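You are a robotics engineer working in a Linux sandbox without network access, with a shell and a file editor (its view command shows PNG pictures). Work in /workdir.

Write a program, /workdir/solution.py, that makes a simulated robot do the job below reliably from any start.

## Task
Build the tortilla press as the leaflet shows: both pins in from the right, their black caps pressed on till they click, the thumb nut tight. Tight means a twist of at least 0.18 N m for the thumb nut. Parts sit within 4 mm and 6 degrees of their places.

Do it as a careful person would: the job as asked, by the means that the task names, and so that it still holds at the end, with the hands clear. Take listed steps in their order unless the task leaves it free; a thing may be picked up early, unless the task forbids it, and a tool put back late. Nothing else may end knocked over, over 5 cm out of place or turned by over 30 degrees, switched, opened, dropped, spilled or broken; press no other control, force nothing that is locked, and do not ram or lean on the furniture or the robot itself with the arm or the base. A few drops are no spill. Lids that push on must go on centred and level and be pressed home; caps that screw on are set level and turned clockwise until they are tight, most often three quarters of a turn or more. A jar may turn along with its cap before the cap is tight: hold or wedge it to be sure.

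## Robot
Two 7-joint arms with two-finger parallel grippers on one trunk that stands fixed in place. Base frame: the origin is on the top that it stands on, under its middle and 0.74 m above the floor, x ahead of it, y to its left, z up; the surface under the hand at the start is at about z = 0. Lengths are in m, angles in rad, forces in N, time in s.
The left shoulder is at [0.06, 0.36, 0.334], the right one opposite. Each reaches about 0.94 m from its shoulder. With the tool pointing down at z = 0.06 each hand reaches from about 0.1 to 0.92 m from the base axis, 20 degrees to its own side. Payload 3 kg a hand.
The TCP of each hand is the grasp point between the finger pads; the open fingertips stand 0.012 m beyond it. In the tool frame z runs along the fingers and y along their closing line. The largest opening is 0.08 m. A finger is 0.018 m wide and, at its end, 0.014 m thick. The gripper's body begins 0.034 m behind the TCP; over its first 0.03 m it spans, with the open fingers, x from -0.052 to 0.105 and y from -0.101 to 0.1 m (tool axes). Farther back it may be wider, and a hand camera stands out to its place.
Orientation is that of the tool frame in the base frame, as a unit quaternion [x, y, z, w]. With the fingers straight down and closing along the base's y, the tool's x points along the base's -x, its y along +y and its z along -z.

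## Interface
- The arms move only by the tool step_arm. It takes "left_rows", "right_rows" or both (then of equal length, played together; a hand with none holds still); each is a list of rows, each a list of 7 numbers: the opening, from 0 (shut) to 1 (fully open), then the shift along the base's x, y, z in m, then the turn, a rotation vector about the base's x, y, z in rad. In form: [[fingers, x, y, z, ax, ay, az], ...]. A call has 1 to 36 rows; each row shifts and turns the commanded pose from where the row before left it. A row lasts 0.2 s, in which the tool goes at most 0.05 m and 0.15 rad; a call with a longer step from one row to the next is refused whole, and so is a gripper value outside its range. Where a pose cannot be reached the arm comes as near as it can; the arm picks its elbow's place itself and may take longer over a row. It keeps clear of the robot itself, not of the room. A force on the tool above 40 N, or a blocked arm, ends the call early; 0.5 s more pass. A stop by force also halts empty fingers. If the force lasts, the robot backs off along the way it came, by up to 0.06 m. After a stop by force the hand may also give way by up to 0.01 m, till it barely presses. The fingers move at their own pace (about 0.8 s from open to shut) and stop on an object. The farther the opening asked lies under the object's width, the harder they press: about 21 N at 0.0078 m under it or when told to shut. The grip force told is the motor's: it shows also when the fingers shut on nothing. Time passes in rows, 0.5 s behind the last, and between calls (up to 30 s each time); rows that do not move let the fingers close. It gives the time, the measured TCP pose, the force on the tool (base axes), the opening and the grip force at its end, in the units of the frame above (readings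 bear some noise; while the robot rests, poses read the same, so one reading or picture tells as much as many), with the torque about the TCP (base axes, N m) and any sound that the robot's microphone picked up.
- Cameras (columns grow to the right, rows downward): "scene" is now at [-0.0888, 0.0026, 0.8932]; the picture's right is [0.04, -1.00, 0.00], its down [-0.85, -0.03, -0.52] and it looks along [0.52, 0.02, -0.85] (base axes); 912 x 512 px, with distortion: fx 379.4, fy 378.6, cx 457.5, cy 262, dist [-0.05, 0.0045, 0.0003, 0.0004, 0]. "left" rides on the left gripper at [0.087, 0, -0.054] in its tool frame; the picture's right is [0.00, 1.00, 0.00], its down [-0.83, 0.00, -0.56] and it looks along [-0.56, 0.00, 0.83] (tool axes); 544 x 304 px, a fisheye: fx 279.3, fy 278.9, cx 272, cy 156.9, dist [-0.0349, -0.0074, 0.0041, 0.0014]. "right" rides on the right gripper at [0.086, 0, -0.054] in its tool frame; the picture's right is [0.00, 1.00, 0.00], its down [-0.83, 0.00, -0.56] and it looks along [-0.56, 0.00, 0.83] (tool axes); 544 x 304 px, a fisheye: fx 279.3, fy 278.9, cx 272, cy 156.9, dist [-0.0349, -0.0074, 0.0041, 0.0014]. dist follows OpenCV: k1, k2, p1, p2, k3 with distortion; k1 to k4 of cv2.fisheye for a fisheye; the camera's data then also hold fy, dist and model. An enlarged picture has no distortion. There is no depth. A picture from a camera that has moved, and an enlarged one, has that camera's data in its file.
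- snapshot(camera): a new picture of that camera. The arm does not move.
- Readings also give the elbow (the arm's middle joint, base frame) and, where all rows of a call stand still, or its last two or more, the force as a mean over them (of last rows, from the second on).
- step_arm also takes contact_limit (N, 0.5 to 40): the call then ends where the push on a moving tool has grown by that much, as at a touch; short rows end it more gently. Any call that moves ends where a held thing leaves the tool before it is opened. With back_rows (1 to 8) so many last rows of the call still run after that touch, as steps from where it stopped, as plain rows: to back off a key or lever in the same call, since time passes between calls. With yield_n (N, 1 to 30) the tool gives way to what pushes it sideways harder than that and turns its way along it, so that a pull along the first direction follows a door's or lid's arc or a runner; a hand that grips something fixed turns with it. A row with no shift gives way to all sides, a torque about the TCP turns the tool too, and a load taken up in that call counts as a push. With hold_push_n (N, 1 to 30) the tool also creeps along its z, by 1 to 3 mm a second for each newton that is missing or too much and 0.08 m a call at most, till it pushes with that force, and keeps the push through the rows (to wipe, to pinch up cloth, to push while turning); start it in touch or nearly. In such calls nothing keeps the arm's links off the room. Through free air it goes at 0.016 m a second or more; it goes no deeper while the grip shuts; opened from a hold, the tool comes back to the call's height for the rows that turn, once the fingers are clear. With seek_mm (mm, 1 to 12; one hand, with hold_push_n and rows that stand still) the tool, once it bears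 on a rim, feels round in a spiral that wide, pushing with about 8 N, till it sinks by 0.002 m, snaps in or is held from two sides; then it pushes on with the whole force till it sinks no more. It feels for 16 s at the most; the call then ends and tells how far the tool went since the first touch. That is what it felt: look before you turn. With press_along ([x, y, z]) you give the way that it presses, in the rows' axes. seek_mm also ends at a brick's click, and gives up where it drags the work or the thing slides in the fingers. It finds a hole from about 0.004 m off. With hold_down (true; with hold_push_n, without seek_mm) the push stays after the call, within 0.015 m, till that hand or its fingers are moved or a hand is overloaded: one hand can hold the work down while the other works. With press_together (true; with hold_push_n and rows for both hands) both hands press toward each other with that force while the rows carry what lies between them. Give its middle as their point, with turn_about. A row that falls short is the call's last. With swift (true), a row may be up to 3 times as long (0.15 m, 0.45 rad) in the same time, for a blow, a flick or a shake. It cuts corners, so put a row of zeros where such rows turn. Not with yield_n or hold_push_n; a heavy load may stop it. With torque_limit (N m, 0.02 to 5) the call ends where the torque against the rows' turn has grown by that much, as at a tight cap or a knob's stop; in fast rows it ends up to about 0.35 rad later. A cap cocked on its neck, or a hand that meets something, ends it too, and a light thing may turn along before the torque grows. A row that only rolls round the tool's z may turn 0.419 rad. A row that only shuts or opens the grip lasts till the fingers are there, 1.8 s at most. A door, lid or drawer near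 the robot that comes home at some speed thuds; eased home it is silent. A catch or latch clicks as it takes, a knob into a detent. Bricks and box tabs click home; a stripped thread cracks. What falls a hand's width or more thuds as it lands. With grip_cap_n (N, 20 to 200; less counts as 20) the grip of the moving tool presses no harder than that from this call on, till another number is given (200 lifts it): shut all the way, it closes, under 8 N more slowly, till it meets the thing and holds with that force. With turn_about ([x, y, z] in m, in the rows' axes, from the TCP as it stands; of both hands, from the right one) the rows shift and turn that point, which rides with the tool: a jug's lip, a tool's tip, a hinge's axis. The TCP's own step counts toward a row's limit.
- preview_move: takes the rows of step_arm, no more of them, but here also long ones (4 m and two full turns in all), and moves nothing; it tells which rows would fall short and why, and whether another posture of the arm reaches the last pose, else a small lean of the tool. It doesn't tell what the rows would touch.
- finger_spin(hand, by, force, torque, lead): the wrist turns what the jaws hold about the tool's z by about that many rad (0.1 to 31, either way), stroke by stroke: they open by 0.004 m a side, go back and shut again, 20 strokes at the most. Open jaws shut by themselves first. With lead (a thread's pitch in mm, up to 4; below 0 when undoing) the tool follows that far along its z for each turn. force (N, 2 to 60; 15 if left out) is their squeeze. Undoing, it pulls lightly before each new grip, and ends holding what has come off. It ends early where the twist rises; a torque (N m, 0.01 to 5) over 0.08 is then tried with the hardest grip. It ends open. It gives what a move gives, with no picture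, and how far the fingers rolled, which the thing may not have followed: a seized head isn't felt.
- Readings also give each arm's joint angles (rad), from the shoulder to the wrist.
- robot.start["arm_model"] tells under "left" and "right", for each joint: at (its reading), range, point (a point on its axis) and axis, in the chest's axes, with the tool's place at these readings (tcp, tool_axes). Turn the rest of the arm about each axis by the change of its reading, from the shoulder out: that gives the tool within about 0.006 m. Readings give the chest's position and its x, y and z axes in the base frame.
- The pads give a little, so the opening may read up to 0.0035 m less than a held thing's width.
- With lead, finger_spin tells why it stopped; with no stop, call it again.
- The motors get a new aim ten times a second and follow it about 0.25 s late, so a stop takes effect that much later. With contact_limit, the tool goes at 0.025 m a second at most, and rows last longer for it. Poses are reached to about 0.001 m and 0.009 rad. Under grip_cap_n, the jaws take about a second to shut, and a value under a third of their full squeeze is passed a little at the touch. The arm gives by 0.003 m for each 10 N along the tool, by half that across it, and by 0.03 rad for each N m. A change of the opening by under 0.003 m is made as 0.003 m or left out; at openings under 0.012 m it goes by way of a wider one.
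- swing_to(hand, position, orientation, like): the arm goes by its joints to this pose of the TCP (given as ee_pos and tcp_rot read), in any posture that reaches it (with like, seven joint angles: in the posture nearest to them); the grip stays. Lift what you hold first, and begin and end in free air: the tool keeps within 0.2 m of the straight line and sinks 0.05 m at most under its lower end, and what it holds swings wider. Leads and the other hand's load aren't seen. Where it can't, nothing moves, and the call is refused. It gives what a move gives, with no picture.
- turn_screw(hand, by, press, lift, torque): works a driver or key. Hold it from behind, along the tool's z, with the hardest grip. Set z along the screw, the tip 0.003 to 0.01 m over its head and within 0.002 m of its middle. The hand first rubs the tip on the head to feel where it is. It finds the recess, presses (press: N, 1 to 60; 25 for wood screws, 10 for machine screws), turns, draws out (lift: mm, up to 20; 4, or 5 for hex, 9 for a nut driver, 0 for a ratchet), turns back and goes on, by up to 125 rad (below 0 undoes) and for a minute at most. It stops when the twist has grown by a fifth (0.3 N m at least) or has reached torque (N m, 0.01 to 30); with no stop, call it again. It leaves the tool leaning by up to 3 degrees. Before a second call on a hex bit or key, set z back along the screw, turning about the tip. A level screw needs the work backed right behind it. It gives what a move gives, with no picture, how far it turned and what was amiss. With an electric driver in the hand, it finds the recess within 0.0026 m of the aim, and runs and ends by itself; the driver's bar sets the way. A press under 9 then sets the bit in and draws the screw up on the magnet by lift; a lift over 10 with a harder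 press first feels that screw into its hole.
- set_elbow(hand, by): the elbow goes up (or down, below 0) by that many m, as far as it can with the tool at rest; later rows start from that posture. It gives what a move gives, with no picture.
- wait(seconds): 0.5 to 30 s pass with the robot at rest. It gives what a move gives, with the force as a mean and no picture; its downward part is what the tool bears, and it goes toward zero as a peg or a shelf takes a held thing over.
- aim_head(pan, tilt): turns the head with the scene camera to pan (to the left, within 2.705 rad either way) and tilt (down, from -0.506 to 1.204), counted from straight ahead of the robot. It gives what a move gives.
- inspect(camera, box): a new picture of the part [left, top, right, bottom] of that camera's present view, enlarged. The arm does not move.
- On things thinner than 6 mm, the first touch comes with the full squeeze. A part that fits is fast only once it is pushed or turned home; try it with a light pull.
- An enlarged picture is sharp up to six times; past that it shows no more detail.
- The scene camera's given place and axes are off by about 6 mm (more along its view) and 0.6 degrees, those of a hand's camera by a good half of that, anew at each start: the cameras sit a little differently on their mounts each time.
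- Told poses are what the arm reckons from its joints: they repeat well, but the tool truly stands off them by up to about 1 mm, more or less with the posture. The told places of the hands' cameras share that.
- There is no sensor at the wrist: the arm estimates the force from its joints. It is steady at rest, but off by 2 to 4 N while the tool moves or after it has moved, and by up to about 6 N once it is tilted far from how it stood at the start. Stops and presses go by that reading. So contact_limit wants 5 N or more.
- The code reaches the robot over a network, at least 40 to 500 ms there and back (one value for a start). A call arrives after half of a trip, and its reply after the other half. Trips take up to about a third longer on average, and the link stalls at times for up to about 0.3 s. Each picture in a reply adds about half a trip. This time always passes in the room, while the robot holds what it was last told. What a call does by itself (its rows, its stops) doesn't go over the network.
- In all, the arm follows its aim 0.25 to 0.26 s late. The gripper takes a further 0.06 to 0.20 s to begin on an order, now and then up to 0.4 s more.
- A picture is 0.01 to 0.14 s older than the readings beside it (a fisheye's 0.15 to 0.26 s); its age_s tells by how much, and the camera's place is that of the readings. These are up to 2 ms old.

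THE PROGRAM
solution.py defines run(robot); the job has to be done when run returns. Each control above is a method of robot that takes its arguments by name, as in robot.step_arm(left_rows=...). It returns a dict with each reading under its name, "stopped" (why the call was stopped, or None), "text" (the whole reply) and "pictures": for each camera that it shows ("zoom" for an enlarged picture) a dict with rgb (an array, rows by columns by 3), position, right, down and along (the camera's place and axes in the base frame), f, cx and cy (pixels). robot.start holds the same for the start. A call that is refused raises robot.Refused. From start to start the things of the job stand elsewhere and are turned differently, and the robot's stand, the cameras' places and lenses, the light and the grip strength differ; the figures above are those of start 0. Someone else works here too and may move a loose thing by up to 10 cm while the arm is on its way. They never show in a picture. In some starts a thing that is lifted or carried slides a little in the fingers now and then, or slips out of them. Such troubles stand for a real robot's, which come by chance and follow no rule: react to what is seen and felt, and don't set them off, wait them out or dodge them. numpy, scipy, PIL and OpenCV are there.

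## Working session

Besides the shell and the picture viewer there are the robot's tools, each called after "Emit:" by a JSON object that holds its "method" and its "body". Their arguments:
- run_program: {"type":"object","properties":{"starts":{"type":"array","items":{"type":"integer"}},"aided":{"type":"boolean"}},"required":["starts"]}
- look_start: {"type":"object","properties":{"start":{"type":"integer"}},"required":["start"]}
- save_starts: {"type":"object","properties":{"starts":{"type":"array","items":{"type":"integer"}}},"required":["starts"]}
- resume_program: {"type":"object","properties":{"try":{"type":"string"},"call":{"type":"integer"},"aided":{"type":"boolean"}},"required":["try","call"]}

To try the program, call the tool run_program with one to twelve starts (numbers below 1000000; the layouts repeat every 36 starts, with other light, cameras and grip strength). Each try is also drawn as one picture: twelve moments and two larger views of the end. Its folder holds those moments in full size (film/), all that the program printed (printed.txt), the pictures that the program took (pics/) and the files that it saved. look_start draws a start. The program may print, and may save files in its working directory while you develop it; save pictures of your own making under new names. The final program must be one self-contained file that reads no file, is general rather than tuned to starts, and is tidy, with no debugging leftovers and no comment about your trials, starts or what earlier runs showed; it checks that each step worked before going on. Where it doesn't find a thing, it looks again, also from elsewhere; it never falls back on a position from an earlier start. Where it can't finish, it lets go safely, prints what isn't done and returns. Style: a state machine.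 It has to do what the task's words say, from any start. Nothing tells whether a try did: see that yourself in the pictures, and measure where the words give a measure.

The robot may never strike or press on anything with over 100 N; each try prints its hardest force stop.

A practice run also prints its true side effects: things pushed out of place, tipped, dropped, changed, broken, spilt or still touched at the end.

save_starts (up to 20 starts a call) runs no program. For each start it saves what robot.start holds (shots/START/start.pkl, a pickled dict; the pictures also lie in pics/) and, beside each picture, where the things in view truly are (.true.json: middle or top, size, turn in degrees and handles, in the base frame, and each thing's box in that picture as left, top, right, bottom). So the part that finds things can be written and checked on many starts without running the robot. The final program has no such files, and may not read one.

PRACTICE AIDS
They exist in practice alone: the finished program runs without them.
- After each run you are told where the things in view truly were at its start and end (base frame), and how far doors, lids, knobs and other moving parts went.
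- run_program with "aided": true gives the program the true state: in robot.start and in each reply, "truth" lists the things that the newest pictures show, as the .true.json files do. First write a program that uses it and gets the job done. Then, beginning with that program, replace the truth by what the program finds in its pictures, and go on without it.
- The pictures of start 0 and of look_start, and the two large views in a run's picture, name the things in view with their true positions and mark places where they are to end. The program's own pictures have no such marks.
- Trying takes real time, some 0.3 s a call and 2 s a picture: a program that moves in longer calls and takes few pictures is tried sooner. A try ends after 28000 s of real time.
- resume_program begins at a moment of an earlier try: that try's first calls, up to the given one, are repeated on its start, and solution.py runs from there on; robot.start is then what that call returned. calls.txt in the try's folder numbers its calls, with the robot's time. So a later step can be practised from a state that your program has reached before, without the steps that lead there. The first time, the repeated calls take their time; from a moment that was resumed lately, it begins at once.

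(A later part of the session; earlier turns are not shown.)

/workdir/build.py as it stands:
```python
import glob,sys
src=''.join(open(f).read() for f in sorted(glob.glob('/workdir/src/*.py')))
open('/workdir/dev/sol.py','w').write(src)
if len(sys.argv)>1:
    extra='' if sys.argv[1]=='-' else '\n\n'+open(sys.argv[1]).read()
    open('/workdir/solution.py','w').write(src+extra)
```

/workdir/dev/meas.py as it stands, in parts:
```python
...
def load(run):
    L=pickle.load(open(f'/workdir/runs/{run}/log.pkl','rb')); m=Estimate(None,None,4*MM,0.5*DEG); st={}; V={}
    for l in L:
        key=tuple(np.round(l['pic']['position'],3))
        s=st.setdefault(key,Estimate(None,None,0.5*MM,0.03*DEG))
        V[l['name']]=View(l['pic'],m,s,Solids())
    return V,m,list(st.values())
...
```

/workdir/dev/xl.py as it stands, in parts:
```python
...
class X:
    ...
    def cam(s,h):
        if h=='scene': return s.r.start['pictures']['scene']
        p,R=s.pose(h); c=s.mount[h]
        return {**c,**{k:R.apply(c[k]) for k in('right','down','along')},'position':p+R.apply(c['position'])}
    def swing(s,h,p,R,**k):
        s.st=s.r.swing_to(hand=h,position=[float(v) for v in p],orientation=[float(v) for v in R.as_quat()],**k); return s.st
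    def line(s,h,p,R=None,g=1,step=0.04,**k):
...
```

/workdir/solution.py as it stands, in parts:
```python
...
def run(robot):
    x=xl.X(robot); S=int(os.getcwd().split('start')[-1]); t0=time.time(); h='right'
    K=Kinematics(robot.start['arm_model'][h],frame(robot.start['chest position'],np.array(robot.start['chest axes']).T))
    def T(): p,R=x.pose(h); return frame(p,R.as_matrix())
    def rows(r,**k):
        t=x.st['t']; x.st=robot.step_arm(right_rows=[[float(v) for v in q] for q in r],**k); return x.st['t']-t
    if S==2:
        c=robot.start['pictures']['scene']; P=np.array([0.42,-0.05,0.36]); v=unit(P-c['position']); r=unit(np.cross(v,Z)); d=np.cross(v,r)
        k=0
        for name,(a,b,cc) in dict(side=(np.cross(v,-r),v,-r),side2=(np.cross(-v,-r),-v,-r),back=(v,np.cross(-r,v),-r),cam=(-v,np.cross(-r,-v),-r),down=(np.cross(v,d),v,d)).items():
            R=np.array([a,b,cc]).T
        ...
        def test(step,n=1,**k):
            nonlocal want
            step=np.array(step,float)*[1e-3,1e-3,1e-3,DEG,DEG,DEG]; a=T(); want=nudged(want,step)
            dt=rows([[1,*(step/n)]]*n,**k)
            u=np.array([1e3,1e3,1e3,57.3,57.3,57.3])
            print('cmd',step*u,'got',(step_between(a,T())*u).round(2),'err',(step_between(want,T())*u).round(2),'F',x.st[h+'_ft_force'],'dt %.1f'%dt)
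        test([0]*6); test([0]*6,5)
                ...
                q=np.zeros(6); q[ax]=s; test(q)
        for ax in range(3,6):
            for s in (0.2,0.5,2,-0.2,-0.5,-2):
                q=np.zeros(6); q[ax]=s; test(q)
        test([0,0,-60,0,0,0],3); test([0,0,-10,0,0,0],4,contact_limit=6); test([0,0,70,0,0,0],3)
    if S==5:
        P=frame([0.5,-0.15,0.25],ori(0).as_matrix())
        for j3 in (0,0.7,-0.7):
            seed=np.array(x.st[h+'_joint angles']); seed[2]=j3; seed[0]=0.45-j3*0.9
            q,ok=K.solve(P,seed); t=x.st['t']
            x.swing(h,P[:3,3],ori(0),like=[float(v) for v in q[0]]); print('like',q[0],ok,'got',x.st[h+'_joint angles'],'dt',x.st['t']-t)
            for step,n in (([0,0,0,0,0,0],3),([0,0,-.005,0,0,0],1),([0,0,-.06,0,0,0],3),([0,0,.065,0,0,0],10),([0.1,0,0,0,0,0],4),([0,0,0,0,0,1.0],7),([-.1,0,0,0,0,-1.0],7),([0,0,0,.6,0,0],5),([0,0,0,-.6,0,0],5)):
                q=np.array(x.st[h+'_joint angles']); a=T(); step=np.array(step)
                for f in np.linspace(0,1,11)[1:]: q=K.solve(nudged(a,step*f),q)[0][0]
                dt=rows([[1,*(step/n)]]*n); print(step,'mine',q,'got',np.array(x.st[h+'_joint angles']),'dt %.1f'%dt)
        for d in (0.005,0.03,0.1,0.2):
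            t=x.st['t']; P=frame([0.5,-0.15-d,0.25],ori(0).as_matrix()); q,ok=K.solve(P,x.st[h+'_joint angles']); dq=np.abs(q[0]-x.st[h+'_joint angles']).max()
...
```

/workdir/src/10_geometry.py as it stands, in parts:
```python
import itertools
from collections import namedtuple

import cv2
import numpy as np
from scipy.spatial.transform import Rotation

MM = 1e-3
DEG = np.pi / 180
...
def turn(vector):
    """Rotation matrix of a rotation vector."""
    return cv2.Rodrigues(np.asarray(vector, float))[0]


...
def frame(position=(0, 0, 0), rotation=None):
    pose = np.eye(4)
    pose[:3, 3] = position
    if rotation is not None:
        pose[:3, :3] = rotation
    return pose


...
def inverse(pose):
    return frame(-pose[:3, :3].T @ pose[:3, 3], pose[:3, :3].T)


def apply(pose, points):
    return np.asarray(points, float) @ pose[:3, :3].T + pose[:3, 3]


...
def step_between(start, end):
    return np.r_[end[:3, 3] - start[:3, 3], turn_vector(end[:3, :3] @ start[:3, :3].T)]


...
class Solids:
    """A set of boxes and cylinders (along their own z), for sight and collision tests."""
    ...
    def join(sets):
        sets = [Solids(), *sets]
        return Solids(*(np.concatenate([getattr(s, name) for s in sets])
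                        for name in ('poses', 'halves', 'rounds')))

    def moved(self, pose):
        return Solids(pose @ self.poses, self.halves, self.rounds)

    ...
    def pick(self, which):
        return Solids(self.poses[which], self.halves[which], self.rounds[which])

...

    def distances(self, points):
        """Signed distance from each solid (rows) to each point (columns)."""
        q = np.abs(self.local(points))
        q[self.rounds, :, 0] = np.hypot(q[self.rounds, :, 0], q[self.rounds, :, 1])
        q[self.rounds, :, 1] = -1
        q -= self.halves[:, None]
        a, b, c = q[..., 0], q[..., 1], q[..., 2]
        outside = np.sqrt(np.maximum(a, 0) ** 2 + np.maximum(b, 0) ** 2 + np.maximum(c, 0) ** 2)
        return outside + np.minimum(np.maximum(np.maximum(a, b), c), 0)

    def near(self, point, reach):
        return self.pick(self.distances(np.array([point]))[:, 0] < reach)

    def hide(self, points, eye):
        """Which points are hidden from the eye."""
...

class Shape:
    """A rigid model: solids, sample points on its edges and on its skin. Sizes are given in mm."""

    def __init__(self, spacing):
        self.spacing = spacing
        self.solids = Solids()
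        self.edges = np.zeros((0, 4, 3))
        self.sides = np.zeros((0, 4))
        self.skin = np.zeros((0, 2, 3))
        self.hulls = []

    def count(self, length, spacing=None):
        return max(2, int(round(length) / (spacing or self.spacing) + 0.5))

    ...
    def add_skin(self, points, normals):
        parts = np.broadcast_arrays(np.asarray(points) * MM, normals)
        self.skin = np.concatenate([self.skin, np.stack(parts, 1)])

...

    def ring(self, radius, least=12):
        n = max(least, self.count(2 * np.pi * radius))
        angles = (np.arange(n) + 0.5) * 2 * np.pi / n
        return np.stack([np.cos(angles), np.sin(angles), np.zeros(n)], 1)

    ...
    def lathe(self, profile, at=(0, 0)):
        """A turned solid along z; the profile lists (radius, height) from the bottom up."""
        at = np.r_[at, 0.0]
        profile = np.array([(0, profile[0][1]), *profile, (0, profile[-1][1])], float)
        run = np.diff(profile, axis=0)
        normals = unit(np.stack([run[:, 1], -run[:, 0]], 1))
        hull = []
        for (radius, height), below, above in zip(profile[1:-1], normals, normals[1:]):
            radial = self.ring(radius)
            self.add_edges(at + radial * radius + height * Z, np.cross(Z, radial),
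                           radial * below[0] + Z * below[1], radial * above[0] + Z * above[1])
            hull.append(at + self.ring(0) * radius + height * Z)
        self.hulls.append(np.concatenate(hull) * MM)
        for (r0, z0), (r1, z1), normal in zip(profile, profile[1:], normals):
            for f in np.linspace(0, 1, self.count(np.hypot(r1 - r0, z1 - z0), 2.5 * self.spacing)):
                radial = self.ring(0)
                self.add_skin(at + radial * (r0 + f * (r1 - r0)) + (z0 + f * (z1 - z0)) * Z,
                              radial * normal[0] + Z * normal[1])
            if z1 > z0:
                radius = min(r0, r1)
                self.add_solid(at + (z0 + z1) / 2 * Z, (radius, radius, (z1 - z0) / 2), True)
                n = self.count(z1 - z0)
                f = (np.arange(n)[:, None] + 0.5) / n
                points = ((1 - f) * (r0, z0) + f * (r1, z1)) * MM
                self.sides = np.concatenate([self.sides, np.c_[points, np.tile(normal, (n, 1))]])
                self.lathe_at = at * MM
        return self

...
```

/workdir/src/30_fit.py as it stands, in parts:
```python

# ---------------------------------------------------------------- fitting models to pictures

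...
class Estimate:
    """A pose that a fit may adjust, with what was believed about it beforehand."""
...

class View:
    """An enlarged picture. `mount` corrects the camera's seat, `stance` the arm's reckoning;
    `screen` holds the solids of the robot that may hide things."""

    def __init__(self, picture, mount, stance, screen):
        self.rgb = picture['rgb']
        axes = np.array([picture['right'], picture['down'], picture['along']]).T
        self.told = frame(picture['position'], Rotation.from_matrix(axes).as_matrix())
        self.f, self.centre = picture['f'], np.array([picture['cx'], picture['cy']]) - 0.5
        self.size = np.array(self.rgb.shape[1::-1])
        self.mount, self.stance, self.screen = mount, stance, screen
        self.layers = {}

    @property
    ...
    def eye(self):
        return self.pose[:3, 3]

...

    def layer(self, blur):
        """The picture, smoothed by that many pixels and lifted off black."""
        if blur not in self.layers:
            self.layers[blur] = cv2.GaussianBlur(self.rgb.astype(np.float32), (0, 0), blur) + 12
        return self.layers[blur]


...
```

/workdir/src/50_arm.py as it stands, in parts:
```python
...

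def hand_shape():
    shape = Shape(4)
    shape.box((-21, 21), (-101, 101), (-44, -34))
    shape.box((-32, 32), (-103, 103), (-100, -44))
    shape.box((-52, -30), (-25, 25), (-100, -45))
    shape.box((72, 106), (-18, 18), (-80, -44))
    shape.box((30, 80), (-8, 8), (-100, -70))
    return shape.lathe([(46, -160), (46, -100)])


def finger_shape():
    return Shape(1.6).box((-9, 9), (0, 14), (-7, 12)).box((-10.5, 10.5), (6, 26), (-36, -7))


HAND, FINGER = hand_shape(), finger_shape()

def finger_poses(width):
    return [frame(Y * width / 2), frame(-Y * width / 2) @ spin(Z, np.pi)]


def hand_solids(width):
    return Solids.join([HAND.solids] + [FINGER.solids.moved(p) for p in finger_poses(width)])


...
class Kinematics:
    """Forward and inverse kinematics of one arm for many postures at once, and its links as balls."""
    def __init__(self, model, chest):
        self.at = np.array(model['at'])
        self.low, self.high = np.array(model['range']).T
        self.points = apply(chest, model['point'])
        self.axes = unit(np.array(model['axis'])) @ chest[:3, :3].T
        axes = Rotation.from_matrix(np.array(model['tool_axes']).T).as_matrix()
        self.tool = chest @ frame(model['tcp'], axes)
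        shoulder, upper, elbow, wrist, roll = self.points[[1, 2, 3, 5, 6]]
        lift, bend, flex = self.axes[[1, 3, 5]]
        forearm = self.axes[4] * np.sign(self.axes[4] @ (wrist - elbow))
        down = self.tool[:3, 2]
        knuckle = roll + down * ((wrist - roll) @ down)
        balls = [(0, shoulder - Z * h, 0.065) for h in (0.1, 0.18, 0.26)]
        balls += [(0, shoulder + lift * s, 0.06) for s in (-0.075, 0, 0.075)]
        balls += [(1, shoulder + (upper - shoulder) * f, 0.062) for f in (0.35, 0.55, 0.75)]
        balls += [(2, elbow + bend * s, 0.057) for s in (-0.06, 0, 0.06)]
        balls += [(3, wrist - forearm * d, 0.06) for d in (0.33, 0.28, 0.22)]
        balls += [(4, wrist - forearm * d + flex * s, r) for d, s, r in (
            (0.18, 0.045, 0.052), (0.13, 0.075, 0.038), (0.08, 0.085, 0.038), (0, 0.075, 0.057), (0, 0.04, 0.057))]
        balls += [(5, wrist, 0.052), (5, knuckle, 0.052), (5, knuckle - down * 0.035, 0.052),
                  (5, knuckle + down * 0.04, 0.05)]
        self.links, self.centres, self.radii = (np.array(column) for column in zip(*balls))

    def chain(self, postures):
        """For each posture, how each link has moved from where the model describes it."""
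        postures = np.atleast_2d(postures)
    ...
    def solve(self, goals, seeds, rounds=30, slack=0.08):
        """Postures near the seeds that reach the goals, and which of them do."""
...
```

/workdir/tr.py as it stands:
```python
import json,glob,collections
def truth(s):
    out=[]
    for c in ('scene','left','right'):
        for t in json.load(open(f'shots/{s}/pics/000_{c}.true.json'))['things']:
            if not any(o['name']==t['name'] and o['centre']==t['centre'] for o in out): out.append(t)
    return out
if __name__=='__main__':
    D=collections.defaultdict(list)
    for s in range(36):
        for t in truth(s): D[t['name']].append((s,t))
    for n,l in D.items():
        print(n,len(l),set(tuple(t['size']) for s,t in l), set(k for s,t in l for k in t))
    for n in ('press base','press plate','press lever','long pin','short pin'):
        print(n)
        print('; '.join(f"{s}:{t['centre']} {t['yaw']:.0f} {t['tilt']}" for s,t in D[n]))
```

```bash
cd /workdir; python3 - <<'EOF'
import re
p='src/10_geometry.py'; s=open(p).read()
s=s.replace('''    def distances(self, points):
        """Signed distance from each solid (rows) to each point (columns)."""
        q = np.abs(self.local(points))
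        q[self.rounds''','''    def distances(self, points):
        """Signed distance from each solid (rows) to each point (columns)."""
        return self.distances_local(self.local(points))

    def distances_local(self, points):
        q = np.abs(points)
        q[self.rounds''')
s=s.replace('''    def ring(self, radius, least=12):''','''    def include(self, other, position, rotation):
        """Add the solids and the skin of another shape."""
        pose = frame(np.array(position) * MM, rotation)
        self.solids = Solids.join([self.solids, other.solids.moved(pose)])
        self.add_skin(apply(pose, other.skin[:, 0]) / MM, other.skin[:, 1] @ rotation.T)
        return self

    def ring(self, radius, least=12):''')
s=s.replace('''class Shape:
''','''def split(points, size):
    """Cut a set of points into compact groups of equal size."""
    if len(points) <= size:
        return [np.resize(points, (size, 3))]
    ordered = points[np.argsort(points[:, np.ptp(points, axis=0).argmax()])]
    return split(ordered[:len(points) // 2], size) + split(ordered[len(points) // 2:], size)


class Cloud:
    """The skin of something that moves, grouped for quick distance tests."""

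    def __init__(self, points):
        self.groups = np.array(split(points, 48))
        self.centres = (self.groups.min(1) + self.groups.max(1)) / 2
        self.radii = np.linalg.norm(self.groups - self.centres[:, None], axis=2).max(1)

    def gaps(self, poses, solids, reach):
        """For each pose the least distance to the solids, as far as it is under `reach`."""
        gaps = np.full(len(poses), reach)
        for first in range(0, len(poses), 100):
            batch = poses[first:first + 100]
            centres = self.centres @ batch[:, :3, :3].transpose(0, 2, 1) + batch[:, None, :3, 3]
            middle = centres.mean((0, 1))
            spread = (np.linalg.norm(centres - middle, axis=2) + self.radii).max()
            close = solids.near(middle, spread + reach)
            rough = close.distances(centres.reshape(-1, 3)).reshape(len(close), *centres.shape[:2])
            solid, pose, group = np.nonzero(rough - self.radii < reach)
            relative = np.linalg.inv(close.poses)[solid] @ batch[pose]
            local = self.groups[group] @ relative[:, :3, :3].transpose(0, 2, 1) + relative[:, None, :3, 3]
            np.minimum.at(gaps, first + pose, close.pick(solid).distances_local(local).min(1))
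        return gaps


class Shape:
''')
s=s.replace('''    def count(self, length''','''    @cached_property
    def cloud(self):
        return Cloud(self.skin[:, 0])

    def count(self, length''')
s=s.replace("from collections import namedtuple\n","from collections import namedtuple\nfrom functools import cached_property, lru_cache\n")
s=s.replace("from scipy.spatial.transform","from scipy.sparse.csgraph import dijkstra\nfrom scipy.spatial.transform")
s=s.replace('''                radial = self.ring(0)
                self.add_skin(''','''                radial = self.ring(max(r0, r1) / 2.5, 8)
                self.add_skin(''')
open(p,'w').write(s)

p='src/30_fit.py'; s=open(p).read()
s=s.replace('''        self.layers = {}
''','')
s=s[:s.index('    def layer(self, blur):')]+'''    @lru_cache(maxsize=10)
    def layer(self, blur):
        """The picture, smoothed by that many pixels and lifted off black."""
        return cv2.GaussianBlur(self.rgb.astype(np.float32), (0, 0), blur) + 12
'''+s[s.index('\n\nTrace = '):]
open(p,'w').write(s)

p='src/50_arm.py'; s=open(p).read()
s=s[:s.index('def hand_shape')]+'''def hand_shape():
    shape = Shape(3.2).box((-20, 20), (-101, 101), (-46, -34)).box((-25, 25), (-103, 103), (-68, -46))
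    shape.box((-32, 32), (-101, 101), (-108, -68)).box((-53, -30), (-17, 17), (-82, -44))
    shape.box((-37, 37), (-90, -20), (-147, -108)).box((-7, 7), (40, 104), (-127, -108))
    shape.include(Shape(2).box((-13, 13), (-13, 13), (-13, 13)), (93, 0, -65), turn(-34 * DEG * Y))
    shape.include(Shape(3).box((-32, 32), (-5, 5), (-5, 5)), (56, 0, -84), turn(-22 * DEG * Y))
    return shape.lathe([(46, -175), (46, -108)])


def finger_shape():
    shape = Shape(1.3).box((-9, 9), (0, 15), (3, 12)).box((-9, 9), (0, 18), (-5, 3))
    return shape.box((-10, 10), (4, 22), (-15, -5)).box((-10.5, 10.5), (8, 26), (-34, -15))


'''+s[s.index('HAND, FINGER = '):]
s=s.replace('''(5, wrist, 0.052), (5, knuckle, 0.052), (5, knuckle - down * 0.035, 0.052),
                  (5, knuckle + down * 0.04, 0.05)]''','''(5, wrist, 0.055), (5, (wrist + knuckle) / 2, 0.055), (5, knuckle + down * 0.005, 0.057),
                  (5, knuckle - down * 0.035, 0.055)]''')
s=s.replace('''        balls = [(0, shoulder - Z * h, 0.065) for h in (0.1, 0.18, 0.26)]
        balls += [(0,''','''        balls = [(0,''')
s=s.replace('''        self.links, self.centres, self.radii = (np.array(column) for column in zip(*balls))
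''','''        self.links, self.centres, self.radii = (np.array(column) for column in zip(*balls))
        foot = Shape(50).lathe([(75, 0), (75, 400)]).box((-150, 80), (-100, 100), (0, 130))
        self.column = foot.solids.moved(frame(shoulder * (1, 1, 0)))
''')
open(p,'w').write(s)
EOF
cat > src/60_motion.py <<'EOF'


# ---------------------------------------------------------------- cameras and arms

FULL_OPENING = 0.08
ROOMY = 30 * MM
SETTLE_ROWS = 4


class Trouble(Exception):
    """A step did not work out as meant."""


class Camera:
    """One of the robot's cameras, with the estimate of how it truly sits."""

    def __init__(self, name, picture, carrier, shift, rotation):
        self.name, self.fisheye = name, picture.get('model') == 'fisheye'
        self.lens = np.array([[picture['f'], 0, picture['cx']], [0, picture['fy'], picture['cy']], [0, 0, 1]])
        self.dist, self.size = np.array(picture['dist']), np.array(picture['rgb'].shape[1::-1])
        self.seat = inverse(carrier) @ told_pose(picture)
        self.mount = Estimate(shift=shift, rotation=rotation)

    def pose(self, carrier):
        return carrier @ self.seat @ self.mount.pose

    def pixels(self, carrier, points):
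        local = apply(inverse(self.pose(carrier)), points)
        local[:, 2] = np.maximum(local[:, 2], 0.3 * np.linalg.norm(local, axis=1))
        project = cv2.fisheye.projectPoints if self.fisheye else cv2.projectPoints
        return project(local[:, None], np.zeros(3), np.zeros(3), self.lens, self.dist)[0][:, 0]

    def box(self, carrier, points):
        """The part of the picture that holds the points, or None if they are out of sight."""
        pixels = self.pixels(carrier, points)
        middle = (pixels.min(0) + pixels.max(0)) / 2
        half = np.maximum(np.ptp(pixels, axis=0) / 2, self.size / 14)
        low, high = np.clip([middle - half, middle + half], 0, self.size)
        return [float(v) for v in (*low, *high)] if min(high - low) > 20 else None


class Arm:
    """One arm: its readings, its motions and the planning of free paths."""

    def __init__(self, cell, name):
        self.cell, self.name = cell, name
        start = cell.readings
        chest = frame(start['chest position'], Rotation.from_matrix(np.array(start['chest axes']).T).as_matrix())
        self.model = Kinematics(start['arm_model'][name], chest)
        self.side = np.sign(self.model.points[0, 1])
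        self.camera = Camera(name, start['pictures'][name], self.pose, 4 * MM, 0.5 * DEG)
        self.aim, self.opening, self.load = self.pose, FULL_OPENING, None

    def reading(self, key):
        return np.array(self.cell.readings[f'{self.name}_{key}'])

    @property
    def pose(self):
        return frame(self.reading('ee_pos'), Rotation.from_quat(self.reading('tcp_rot')).as_matrix())

    @property
    def posture(self):
        return self.reading('joint angles')

    @property
    def width(self):
        return float(self.reading('gripper_width'))

    @property
    def force(self):
        return self.reading('ft_force')

    @property
    def other(self):
        return next(arm for arm in self.cell.arms if arm is not self)

    @property
    def solids(self):
        balls = self.model.balls(self.posture)[0]
        links = Solids([frame(b) for b in balls], np.repeat(self.model.radii, 3), np.ones(len(balls)))
        return Solids.join([links, self.model.column, hand_solids(self.width).moved(self.pose)])

    # -------- moving

    def command(self, control, **arguments):
        """Call one of the robot's controls; tells why it stopped early, if it did."""
        try:
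            self.cell.readings = reply = getattr(self.cell.robot, control)(**arguments)
        except self.cell.robot.Refused as refusal:
            raise Trouble(f'{control} was refused: {refusal}') from None
        if self.load:
            self.load.thing.pose = self.pose @ self.load.grasp
        return reply['stopped']

    def move(self, goal, pace=30 * MM, settle=0, **options):
        """Go straight to the goal, by at most `pace` a row; tells why it stopped early, if it did."""
        step = step_between(self.aim, goal)
        count = int(np.ceil(max(np.linalg.norm(step[:3]) / pace, np.linalg.norm(step[3:]) / 0.12, 1)))
        steps = [step / count] * count + [np.zeros(6)] * settle
        for first in range(0, len(steps), 36):
            rows = [[self.opening / FULL_OPENING, *map(float, s)] for s in steps[first:first + 36]]
            stopped = self.command('step_arm', **{f'{self.name}_rows': rows}, **options)
            if stopped:
                self.aim = self.pose
                return stopped
        creeping = {'hold_push_n', 'yield_n'} & set(options)
        self.aim = self.pose if creeping else goal
        return None

    def go(self, goal, pace=30 * MM, settle=0):
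        """Go straight to the goal through what should be free air."""
        stopped = self.move(goal, pace, settle)
        if stopped or np.linalg.norm(self.pose[:3, 3] - goal[:3, 3]) > 5 * MM:
            self.aim = self.pose
            raise Trouble(f'the {self.name} hand fell short: {stopped}')

    def grip(self, opening):
        self.opening = float(np.clip(opening, 0, FULL_OPENING))
        return self.move(self.aim)

    def swing(self, posture, pose):
        stopped = self.command('swing_to', hand=self.name, position=pose[:3, 3].tolist(), like=posture.tolist(),
                               orientation=Rotation.from_matrix(pose[:3, :3]).as_quat().tolist())
        self.aim = self.pose if stopped else pose
        if stopped:
            raise Trouble(f'the {self.name} arm was stopped on its way: {stopped}')

    def travel(self, posture, pose):
        """Take the tool to a pose in a given posture, round whatever is in the way."""
        *stops, _ = self.route(posture)
        for stop in stops:
            self.swing(stop, self.model.poses(stop)[0])
        self.swing(posture, pose)

    # -------- planning

    def obstacles(self, *ignored):
        held = [self.load.thing] if self.load else []
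        return Solids.join([self.cell.world.solids(*ignored, *held), self.other.solids])

    def link_gaps(self, postures, solids):
        balls = self.model.balls(postures)
        distances = solids.distances(balls.reshape(-1, 3)).min(0).reshape(balls.shape[:2])
        return (distances - self.model.radii).min(1)

    def hand_gaps(self, poses, solids, width, reach=ROOMY):
        """The room left round the hand's body, and round its fingers."""
        solids = Solids.join([solids, self.model.column])
        fingers = [FINGER.cloud.gaps(poses @ finger, solids, reach) for finger in finger_poses(width)]
        return HAND.cloud.gaps(poses, solids, reach), np.minimum(*fingers)

    def gaps(self, postures, solids):
        """The room left round the whole arm and its load."""
        poses = self.model.poses(postures)
        gaps = [self.link_gaps(postures, solids), *self.hand_gaps(poses, solids, self.width)]
        if self.load:
            gaps.append(self.load.thing.shape.cloud.gaps(poses @ self.load.grasp, solids, ROOMY))
        return np.min(gaps, 0)

    def strain(self, postures, solids):
        """How awkward postures are; infinite where a link comes too near to something."""
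        model = self.model
        slack = np.minimum(postures - model.low, model.high - postures)
        cramped = (np.maximum(0.4 - slack, 0) ** 2).sum(1) * 10
        stretched = np.maximum(0.9 - postures[:, 3], 0) * 3
        gaps = self.link_gaps(postures, solids)
        costs = cramped + stretched + 0.2 * postures[:, 2] ** 2 + np.maximum(1 - gaps / (1.5 * ROOMY), 0) * 2
        return np.where(gaps > 12 * MM, costs + 0.05 * np.abs(postures - self.posture).sum(1), np.inf)

    def postures(self, poses, solids):
        """The least awkward posture for each pose, and its strain."""
        model = self.model
        reach = poses[:, :3, 3] - 0.2 * poses[:, :3, 2] - model.points[0]
        heading = np.arctan2(reach[:, 1], reach[:, 0])
        seeds = np.tile([0, 0.2, 0, 2.0, 0, 1.0, 0], (len(poses), 4, 1))
        seeds[..., 2] = 0, 0, 0.8, -0.8
        seeds[..., 0] = heading[:, None] * model.axes[0, 2] - 0.8 * seeds[..., 2]
        seeds, goals = seeds.reshape(-1, 7), np.repeat(poses, 4, 0)
        seeds[:, 6] = (model.low[6] + model.high[6]) / 2
        tools = model.poses(seeds)
        twist = Rotation.from_matrix(tools[:, :3, :3].transpose(0, 2, 1) @ goals[:, :3, :3]).as_quat(canonical=True)
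        roll = 2 * np.arctan2(twist[:, 2], twist[:, 3])
        roll[1::4] -= 2 * np.pi * np.sign(roll[1::4])
        seeds[:, 6] += np.clip(roll, -2.6, 2.6) * np.sign(model.axes[6] @ model.tool[:3, 2])
        postures, reached = model.solve(goals, seeds, 20)
        costs = np.where(reached, self.strain(postures, solids), np.inf).reshape(-1, 4)
        return postures.reshape(-1, 4, 7)[np.arange(len(poses)), costs.argmin(1)], costs.min(1)

    def route(self, goal):
        """The postures to swing through on the way to the goal posture."""
        solids = self.obstacles()
        ends = np.array([self.posture, goal])
        end_gaps = self.gaps(ends, solids)
        if self.can_swing(*ends, solids, *end_gaps):
            return [goal]
        random = np.random.default_rng(len(self.cell.readings['text']))
        blend = np.repeat([0, 0.3, 0.5, 0.7, 1], 4)[:, None]
        seeds = ends[0] * (1 - blend) + ends[1] * blend
        poses = self.model.poses(seeds)
        poses[:, 2, 3] += np.tile([0.05, 0.11, 0.2, 0.32], 5)
        nodes = np.concatenate([ends, self.model.solve(poses, seeds)[0]])
        blocked = set()
        for spread in (0.15, 0.3, 0.5, 0.7):
            gaps = self.gaps(nodes, solids)
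            lengths = 0.7 + np.abs(nodes[:, None] - nodes[None]).max(2)
            usable = (gaps > 10 * MM) | (np.arange(len(nodes)) < 2)
            lengths[~usable] = lengths[:, ~usable] = np.inf
            for i, j in blocked:
                lengths[i, j] = lengths[j, i] = np.inf
            free = set()
            for _ in range(60):
                before = dijkstra(lengths, indices=1, return_predecessors=True)[1]
                if before[0] < 0:
                    break
                path = [0]
                while path[-1] != 1:
                    path.append(before[path[-1]])
                for i, j in zip(path, path[1:]):
                    if (i, j) not in free and not self.can_swing(nodes[i], nodes[j], solids, gaps[i], gaps[j]):
                        blocked.add((i, j))
                        lengths[i, j] = lengths[j, i] = np.inf
                        break
                    free.add((i, j))
                else:
                    return list(nodes[path[1:]])
            more = nodes[random.integers(len(nodes), size=40)] + random.normal(0, spread, (40, 7))
            nodes = np.concatenate([nodes, np.clip(more, self.model.low + 0.2, self.model.high - 0.2)])
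        raise Trouble(f'no free way for the {self.name} arm')

    def can_swing(self, start, end, solids, start_gap, end_gap):
        blend = np.linspace(0, 1, 3 + int(np.abs(end - start).max() / 0.025))[:, None]
        postures = start + blend * (end - start)
        track = self.model.poses(postures)[:, :3, 3]
        straight = track[0] + blend * (track[-1] - track[0])
        if np.linalg.norm(track - straight, axis=1).max() > 0.15 or track[:, 2].min() < straight[:, 2].min() - 0.03:
            return False
        gone = np.abs(postures - start).max(1), np.abs(postures - end).max(1)
        needed = np.min([0.8 * start_gap + 0.05 * gone[0] - MM, 0.8 * end_gap + 0.05 * gone[1] - MM], 0)
        needed = np.minimum(needed, 18 * MM)
        return all((self.gaps(postures[k::4], solids) >= needed[k::4]).all() for k in (2, 0, 1, 3) if k < len(blend))

    # -------- looking

    def stand_to_see(self, point, distance, heading=None, slant=25 * DEG, ignored=()):
        """Put the camera at that distance from the point, looking at it along the heading
        (seen from above) and at the slant from upright, as nearly as the room allows."""
        yaws, slants = (g.ravel() for g in np.meshgrid(np.arange(0, 360, 22.5) * DEG, np.array([5, 20, 35, 50]) * DEG))
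        sight = turn(-28 * DEG * Y) @ Z
        poses = np.array([frame(point, turn(Z * yaw) @ turn(Y * (np.pi + 28 * DEG - s)))
                          @ frame(-distance * sight - self.camera.seat[:3, 3]) for yaw, s in zip(yaws, slants)])
        solids = self.obstacles()
        postures, costs = self.postures(poses, solids)
        costs += 3 * np.abs(slants - slant)
        if heading is not None:
            costs += 4 * (1 - np.cos(yaws - heading))
        screen = self.obstacles(*ignored)
        around = point + 12 * MM * np.array([X, -X, Y, -Y, Z]) + 5 * MM * Z
        costs += [3 * screen.hide(around, self.camera.pose(pose)[:3, 3]).mean() for pose in poses]
        costs[self.gaps(postures, solids) < 20 * MM] = np.inf
        for best in np.argsort(costs)[:4]:
            if np.isfinite(costs[best]):
                try:
                    return self.travel(postures[best], poses[best])
                except Trouble as trouble:
                    print('another viewpoint is tried:', trouble)
        raise Trouble(f'the {self.name} camera cannot get a view')

    def look(self, points, stance=None):
        return self.cell.look(self.camera, self.pose, points, stance)


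class Cell:
    """The robot, its cameras and what it knows of the table."""

    def __init__(self, robot):
        self.robot, self.readings = robot, robot.start
        self.world = World()
        self.head = Camera('scene', robot.start['pictures']['scene'], np.eye(4), 8 * MM, 0.8 * DEG)
        self.arms = self.left, self.right = Arm(self, 'left'), Arm(self, 'right')

    def look(self, camera, carrier, points, stance=None):
        """An enlarged picture that holds the points, or None if they are out of sight."""
        box = camera.box(carrier, points)
        if box is None:
            return None
        picture = self.robot.inspect(camera=camera.name, box=box)['pictures']['zoom']
        view = View(picture, camera.mount, stance or Estimate(), Solids())
        robot = Solids.join([arm.solids for arm in self.arms])
        view.screen = robot.pick(robot.distances(view.eye[None])[:, 0] > 12 * MM)
        return view
EOF
python3 - <<'EOF'
p='/workdir/src/30_fit.py'; s=open(p).read()
s=s.replace('''class View:''','''def told_pose(picture):
    axes = np.array([picture['right'], picture['down'], picture['along']]).T
    return frame(picture['position'], Rotation.from_matrix(axes).as_matrix())


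class View:''')
s=s.replace('''        axes = np.array([picture['right'], picture['down'], picture['along']]).T
        self.told = frame(picture['position'], Rotation.from_matrix(axes).as_matrix())
''','''        self.told = told_pose(picture)
''')
open(p,'w').write(s)
EOF
cat > src/35_world.py <<'EOF'


class World:
    """The room's fixed obstacles and the things on the table."""

    def __init__(self):
        self.room, self.things = Solids(), []

    def solids(self, *ignored):
        return Solids.join([self.room] + [thing.solids for thing in self.things if thing not in ignored])
EOF
cat > exp/e2.py <<'EOF'
import sys,os,time,pickle
np.set_printoptions(precision=3,suppress=True,linewidth=160)
def patch(c,h,z=(0,0.04)): return np.array([[c[0]+a*h[0],c[1]+b*h[1],k] for a in(-1,1) for b in(-1,1) for k in z])
def run(robot):
    t0=time.time(); c0=time.process_time(); cell=Cell(robot); T=robot.start['truth']; log=[]
    bx,by,_=np.array([t for t in T if t['name']=='press base'][0]['centre'])*1000
    cell.world.room=Shape(100).box((-200,900),(-500,540),(-50,125)).box((bx-400,bx-170),(by-230,by+230),(0,300)).box((-300,1200),(530,700),(0,1500)).box((-300,1200),(-800,-500),(0,330)).box((-130,50),(-50,50),(0,1000)).solids.pick(slice(1,None))
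    cell.world.room=Solids.join([cell.world.room,Shape(100).box((280,900),(-500,540),(-50,125)).solids])
    bx/=1000; by/=1000
    def shot(cam,carrier,P,name):
        box=cam.box(carrier,P)
        if box is None: return
        pic=robot.inspect(camera=cam.name,box=box)['pictures']['zoom']
        pic=dict(pic,rgb=cv2.imencode('.png',pic['rgb'])[1])
        log.append(dict(name=name,cam=cam.name,box=box,pic=pic,st={k:v for k,v in cell.readings.items() if k not in('pictures','arm_model')}))
    def park(a):
        P=frame([0.42,a.side*0.36,0.42],turn(Y*np.pi)); q,c=a.postures(P[None],a.obstacles()); a.travel(q[0],P)
    def sw(posture,pose,a):
        Arm.swing(a,posture,pose); d=a.posture-posture
        if np.abs(d).max()>0.15: print('posture off',a.name,posture,d)
    for a in cell.arms: a.swing=lambda q,p,a=a: sw(q,p,a)
    park(cell.left); park(cell.right)
    for x in (0.24,0.47,0.68):
        for y in (0.32,0.02,-0.28): shot(cell.head,np.eye(4),patch((x,y),(0.13,0.2)),f'tile')
    shot(cell.head,np.eye(4),patch((0.22,0.02),(0.14,0.3),(0,0.2)),'leaflet')
    for a in cell.arms:
        s=a.side
        for k,(P,hd,sl,d) in enumerate((((0.5,0.16*s),0,20,0.42),((0.5,0.2*s),90*s,20,0.45),((0.46,0.12*s),-90*s,20,0.42),((0.42,0.2*s),150*s,20,0.45))):
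            try: a.stand_to_see(np.array([P[0],P[1]+by,0.13]),d-0.13,hd*DEG,sl*DEG)
            except Trouble as e: print(a.name,k,e); continue
            shot(a.camera,a.pose,patch((bx,by),(0.14,0.1),(0.032,)),f'base{k}')
            for x in (0.27,0.46,0.66):
                for y in (0.19,0.39): shot(a.camera,a.pose,patch((x,by+s*y),(0.115,0.115)),f'tile{k}')
            if k==3 or (k==2 and s>0): shot(a.camera,a.pose,patch((0.22,0.02),(0.12,0.22),(0,0.2)),f'leaflet{k}')
            print(a.name,k,a.pose[:3,3],a.posture)
        park(a)
    pickle.dump(dict(log=log,start=robot.start),open('log.pkl','wb'))
    print('real',time.time()-t0,'cpu',time.process_time()-c0,len(log))
EOF
python3 build.py exp/e2.py; cat > dev/fake.py <<'EOF'
from dv import *
class Fake:
    class Refused(Exception): pass
    def __init__(s,n,truth=True):
        s.start=pickle.load(open(f'/workdir/shots/{n}/start.pkl','rb'))
        import os,tr; d=os.getcwd(); os.chdir('/workdir'); s.start['truth']=tr.truth(n); os.chdir(d); s.st=dict(s.start); s.swings=0
    def swing_to(s,hand,position,orientation,like):
        s.st=dict(s.st,**{hand+'_ee_pos':position,hand+'_tcp_rot':orientation,hand+'_joint angles':like}); s.swings+=1; return s.st
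    def inspect(s,camera,box): return dict(pictures=dict(zoom=s.start['pictures'][camera]))
EOF
cd dev; OMP_NUM_THREADS=1 python3 -c "
from fake import *
import os; os.chdir('/tmp')
exec(open('/workdir/solution.py').read())
f=Fake(1); run(f); print(f.swings)"
```

```text
Traceback (most recent call last):
  File "<string>", line 5, in <module>
    f=Fake(1); run(f); print(f.swings)
               ~~~^^^
  File "<string>", line 902, in run
IndexError: list index out of range
```

```bash
cd /workdir; python3 - <<'EOF'
p='exp/e2.py'; s=open(p).read()
s=s.replace("bx,by,_=np.array([t for t in T if t['name']=='press base'][0]['centre'])*1000","bx,by=(530 if max(t['centre'][0] for t in T if 'long pin' in t['name'])>0.65 else 480),24")
open(p,'w').write(s)
import tr
for k in range(36):
    T=tr.truth(k); print(k,len(T),[t['centre'][0] for t in T if t['name'] in('long pin','press base')],end='; ')
EOF
python3 build.py exp/e2.py; cd dev; OMP_NUM_THREADS=1 python3 -c "
from fake import *
import os; os.chdir('/tmp')
exec(open('/workdir/solution.py').read())
f=Fake(1); run(f); print(f.swings)"
```

```text
0 16 [0.67, 0.53]; 1 16 [0.62]; 2 16 [0.62]; 3 16 [0.62]; 4 16 [0.62, 0.48]; 5 16 [0.62]; 6 16 [0.62, 0.48]; 7 16 [0.62]; 8 16 [0.62]; 9 16 [0.62]; 10 16 [0.628]; 11 16 [0.62]; 12 16 [0.62]; 13 16 [0.614]; 14 16 [0.62]; 15 16 [0.62, 0.48]; 16 16 [0.62]; 17 16 [0.62, 0.48]; 18 16 [0.67, 0.53]; 19 16 [0.62]; 20 16 [0.62]; 21 16 [0.62]; 22 16 [0.62]; 23 16 [0.619]; 24 16 [0.628]; 25 16 [0.62, 0.48]; 26 16 [0.62]; 27 16 [0.62]; 28 16 [0.62, 0.48]; 29 16 [0.62]; 30 16 [0.62]; 31 16 [0.633]; 32 16 [0.62]; 33 16 [0.68]; 34 16 [0.62]; 35 16 [0.62, 0.48]; Traceback (most recent call last):
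  File "<string>", line 5, in <module>
    f=Fake(1); run(f); print(f.swings)
               ~~~^^^
  File "<string>", line 918, in run
  File "<string>", line 913, in park
  File "<string>", line 734, in travel
  File "<string>", line 832, in route
Trouble: no free way for the left arm
```

```bash
cd /workdir/dev; OMP_NUM_THREADS=1 python3 -c "
from fake import *
for s in range(0,36):
    f=Fake(s,False); cell=Cell(f); bx,by=480,24
    room=Shape(100).box((280,900),(-500,540),(-50,125)).box((bx-400,bx-170),(by-230,by+230),(0,300)).box((-300,1200),(534,700),(0,1500)).box((-300,1200),(-800,-500),(0,330)).box((-130,50),(-50,50),(0,1000)).solids
    cell.world.room=room
    out=[]
    for a in cell.arms:
        so=a.obstacles(); B=a.model.balls(a.posture)[0]; d=so.distances(B)-a.model.radii; i=np.unravel_index(d.argmin(),d.shape)
        out.append((a.pose[:3,3].round(2),[int(k) for k in i],int(d.min()*1e3),[int(g[0]*1e3) for g in a.hand_gaps(a.pose[None],so,.08)]))
    print(s,*out[0],*out[1])
"
```

```text
0 [0.49 0.4  0.34] [1, 0] -12 [26, 30] [ 0.55 -0.08  0.34] [3, 0] 12 [30, 30]
1 [0.51 0.36 0.33] [1, 0] -10 [30, 30] [ 0.61 -0.15  0.31] [3, 0] 8 [30, 30]
2 [0.48 0.34 0.28] [1, 0] -9 [30, 30] [ 0.54 -0.02  0.31] [3, 0] 15 [30, 30]
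3 [0.58 0.34 0.26] [1, 0] -8 [30, 30] [ 0.61 -0.08  0.25] [3, 0] 10 [30, 30]
4 [0.52 0.4  0.35] [1, 0] -11 [30, 30] [ 0.52 -0.05  0.35] [3, 0] 14 [30, 30]
5 [0.59 0.33 0.31] [1, 0] -8 [30, 30] [ 0.53 -0.17  0.28] [3, 0] 8 [30, 30]
6 [0.57 0.36 0.26] [1, 0] -9 [30, 30] [ 0.51 -0.11  0.26] [3, 0] 11 [30, 30]
7 [0.57 0.39 0.29] [1, 0] -11 [30, 30] [ 0.55 -0.09  0.33] [3, 0] 11 [30, 30]
8 [0.59 0.37 0.31] [1, 0] -10 [30, 30] [ 0.57 -0.17  0.31] [3, 0] 7 [30, 30]
9 [0.47 0.26 0.28] [1, 0] -10 [30, 30] [ 0.68 -0.13  0.26] [3, 0] 8 [30, 30]
10 [0.58 0.31 0.34] [1, 0] -7 [30, 30] [ 0.55 -0.07  0.34] [3, 0] 12 [30, 30]
11 [0.52 0.43 0.26] [1, 0] -12 [2, 30] [ 0.65 -0.18  0.26] [3, 0] 6 [30, 30]
12 [0.51 0.44 0.34] [2, 15] -23 [-12, 25] [ 0.62 -0.14  0.35] [3, 0] 8 [30, 30]
13 [0.59 0.31 0.27] [1, 0] -7 [30, 30] [ 0.54 -0.12  0.34] [3, 0] 10 [30, 30]
14 [0.56 0.31 0.36] [1, 0] -7 [30, 30] [ 0.57 -0.15  0.27] [3, 0] 8 [30, 30]
15 [0.53 0.41 0.26] [1, 0] -12 [19, 30] [ 0.53 -0.07  0.28] [3, 0] 43 [30, 30]
16 [0.52 0.31 0.33] [1, 0] -8 [30, 30] [ 0.5  -0.15  0.26] [3, 0] 9 [30, 30]
17 [0.52 0.37 0.28] [1, 0] -10 [30, 30] [ 0.54 -0.09  0.26] [3, 0] 29 [30, 30]
18 [0.44 0.35 0.32] [1, 0] -8 [30, 30] [ 0.63 -0.07  0.3 ] [3, 0] 10 [30, 30]
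19 [0.5  0.38 0.32] [1, 0] -11 [30, 30] [ 0.55 -0.08  0.35] [3, 0] 12 [30, 30]
20 [0.5  0.3  0.35] [1, 0] -7 [30, 30] [ 0.63 -0.18  0.27] [3, 0] 6 [30, 30]
21 [0.52 0.39 0.27] [1, 0] -12 [30, 30] [ 0.6  -0.11  0.26] [3, 0] 9 [30, 30]
22 [0.44 0.41 0.29] [1, 0] -12 [15, 30] [ 0.56 -0.03  0.34] [3, 0] 14 [30, 30]
23 [0.51 0.44 0.32] [2, 15] -23 [-12, 25] [ 0.63 -0.12  0.35] [3, 0] 8 [30, 30]
24 [0.5  0.29 0.28] [1, 0] -6 [30, 30] [ 0.56 -0.05  0.35] [3, 0] 13 [30, 30]
25 [0.4  0.43 0.36] [1, 0] -12 [4, 30] [ 0.61 -0.1   0.32] [3, 0] 9 [30, 30]
26 [0.57 0.32 0.25] [1, 0] -7 [30, 30] [ 0.57 -0.15  0.34] [3, 0] 8 [30, 30]
27 [0.52 0.4  0.31] [1, 0] -12 [26, 30] [ 0.57 -0.18  0.34] [3, 0] 7 [30, 30]
28 [0.45 0.29 0.34] [1, 0] -5 [30, 30] [ 0.57 -0.14  0.29] [3, 0] 9 [30, 30]
29 [0.51 0.38 0.29] [1, 0] -11 [30, 30] [ 0.62 -0.14  0.35] [3, 0] 8 [30, 30]
30 [0.5  0.34 0.3 ] [1, 0] -8 [30, 30] [ 0.64 -0.23  0.25] [3, 0] 6 [30, 30]
31 [0.53 0.41 0.33] [1, 0] -12 [23, 30] [ 0.65 -0.12  0.33] [3, 0] 9 [30, 30]
32 [0.54 0.38 0.32] [1, 0] -10 [30, 30] [ 0.68 -0.08  0.28] [3, 0] 9 [30, 30]
33 [0.51 0.34 0.34] [1, 0] -8 [30, 30] [ 0.54 -0.12  0.28] [3, 0] 10 [30, 30]
34 [0.47 0.3  0.28] [1, 0] -6 [30, 30] [ 0.64 -0.14  0.25] [3, 0] 8 [30, 30]
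35 [0.5  0.44 0.3 ] [2, 15] -23 [-13, 24] [ 0.56 -0.06  0.29] [3, 0] 13 [30, 30]
```

```bash
cd /workdir; python3 - <<'EOF'
p='src/50_arm.py'; s=open(p).read()
s=s.replace('''        balls = [(0, shoulder + lift * s, 0.06) for s in (-0.075, 0, 0.075)]
        balls += [(1,''','''        balls = [(1,''')
s=s.replace("lift, bend, flex = self.axes[[1, 3, 5]]","bend, flex = self.axes[[3, 5]]")
open(p,'w').write(s)
p='src/60_motion.py'; s=open(p).read()
s=s.replace('''        gone = np.abs(postures - start).max(1), np.abs(postures - end).max(1)
        needed = np.min([0.8 * start_gap + 0.05 * gone[0] - MM, 0.8 * end_gap + 0.05 * gone[1] - MM], 0)
        needed = np.minimum(needed, 18 * MM)
''','''        needed = np.full(len(blend), 18 * MM)
        for posture, gap in ((start, start_gap), (end, end_gap)):
            needed = np.minimum(needed, min(gap, 0.8 * gap) - 1.5 * MM + 0.04 * np.abs(postures - posture).max(1))
''')
open(p,'w').write(s)
p='exp/e2.py'; s=open(p).read()
s=s.replace("(530,700)","(545,700)").replace("(-800,-500),(0,330)","(-800,-510),(0,300)")
open(p,'w').write(s)
EOF
python3 build.py exp/e2.py; cd dev; OMP_NUM_THREADS=1 python3 -c "
from fake import *
import os; os.chdir('/tmp')
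exec(open('/workdir/solution.py').read())
for s in (1,12):
  f=Fake(s); run(f); print(f.swings)"
```

```text
left 0 [0.478 0.185 0.339] [ 0.366 -0.21   0.01   2.264  0.057  1.218  0.353]
left 1 [0.499 0.192 0.367] [ 0.295 -0.282  0.024  2.301  0.158  1.084  1.817]
left 2 [0.461 0.166 0.339] [ 0.474 -0.274  0.022  2.342 -0.128  1.143 -1.019]
left 3 [0.449 0.211 0.367] [ 0.363 -0.507  0.     2.523  0.005  0.986 -3.173]
right 0 [ 0.48  -0.136  0.338] [ 0.454 -0.146  0.013  2.198  0.069  1.216  0.438]
right 1 [ 0.5   -0.146  0.366] [-0.448 -0.332  0.789  2.237  0.407  1.13   1.716]
right 2 [ 0.46  -0.116  0.338] [ 0.533 -0.197  0.053  2.262 -0.116  1.156 -0.935]
right 3 [ 0.448 -0.164  0.366] [ 0.472 -0.447 -0.001  2.475 -0.014  0.974 -3.057]
real 1.4186246395111084 cpu 1.417416075 67
12
left 0 [0.48  0.184 0.338] [ 0.366 -0.204  0.01   2.26   0.057  1.216  0.352]
left 1 [0.5   0.194 0.366] [ 0.29  -0.282  0.024  2.303  0.158  1.083  1.812]
left 2 [0.46  0.164 0.338] [ 0.477 -0.271  0.023  2.342 -0.128  1.141 -1.014]
left 3 [0.448 0.212 0.366] [ 0.362 -0.513  0.     2.531  0.005  0.985 -3.175]
right 0 [ 0.479 -0.136  0.338] [ 0.454 -0.149  0.013  2.201  0.069  1.215  0.438]
right 1 [ 0.5   -0.145  0.366] [-0.446 -0.333  0.789  2.239  0.408  1.13   1.717]
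right 2 [ 0.46  -0.117  0.338] [ 0.532 -0.197  0.053  2.262 -0.116  1.156 -0.936]
right 3 [ 0.449 -0.164  0.366] [ 0.473 -0.445 -0.001  2.473 -0.014  0.974 -3.055]
real 1.4456028938293457 cpu 1.4398778140000001 67
12
```

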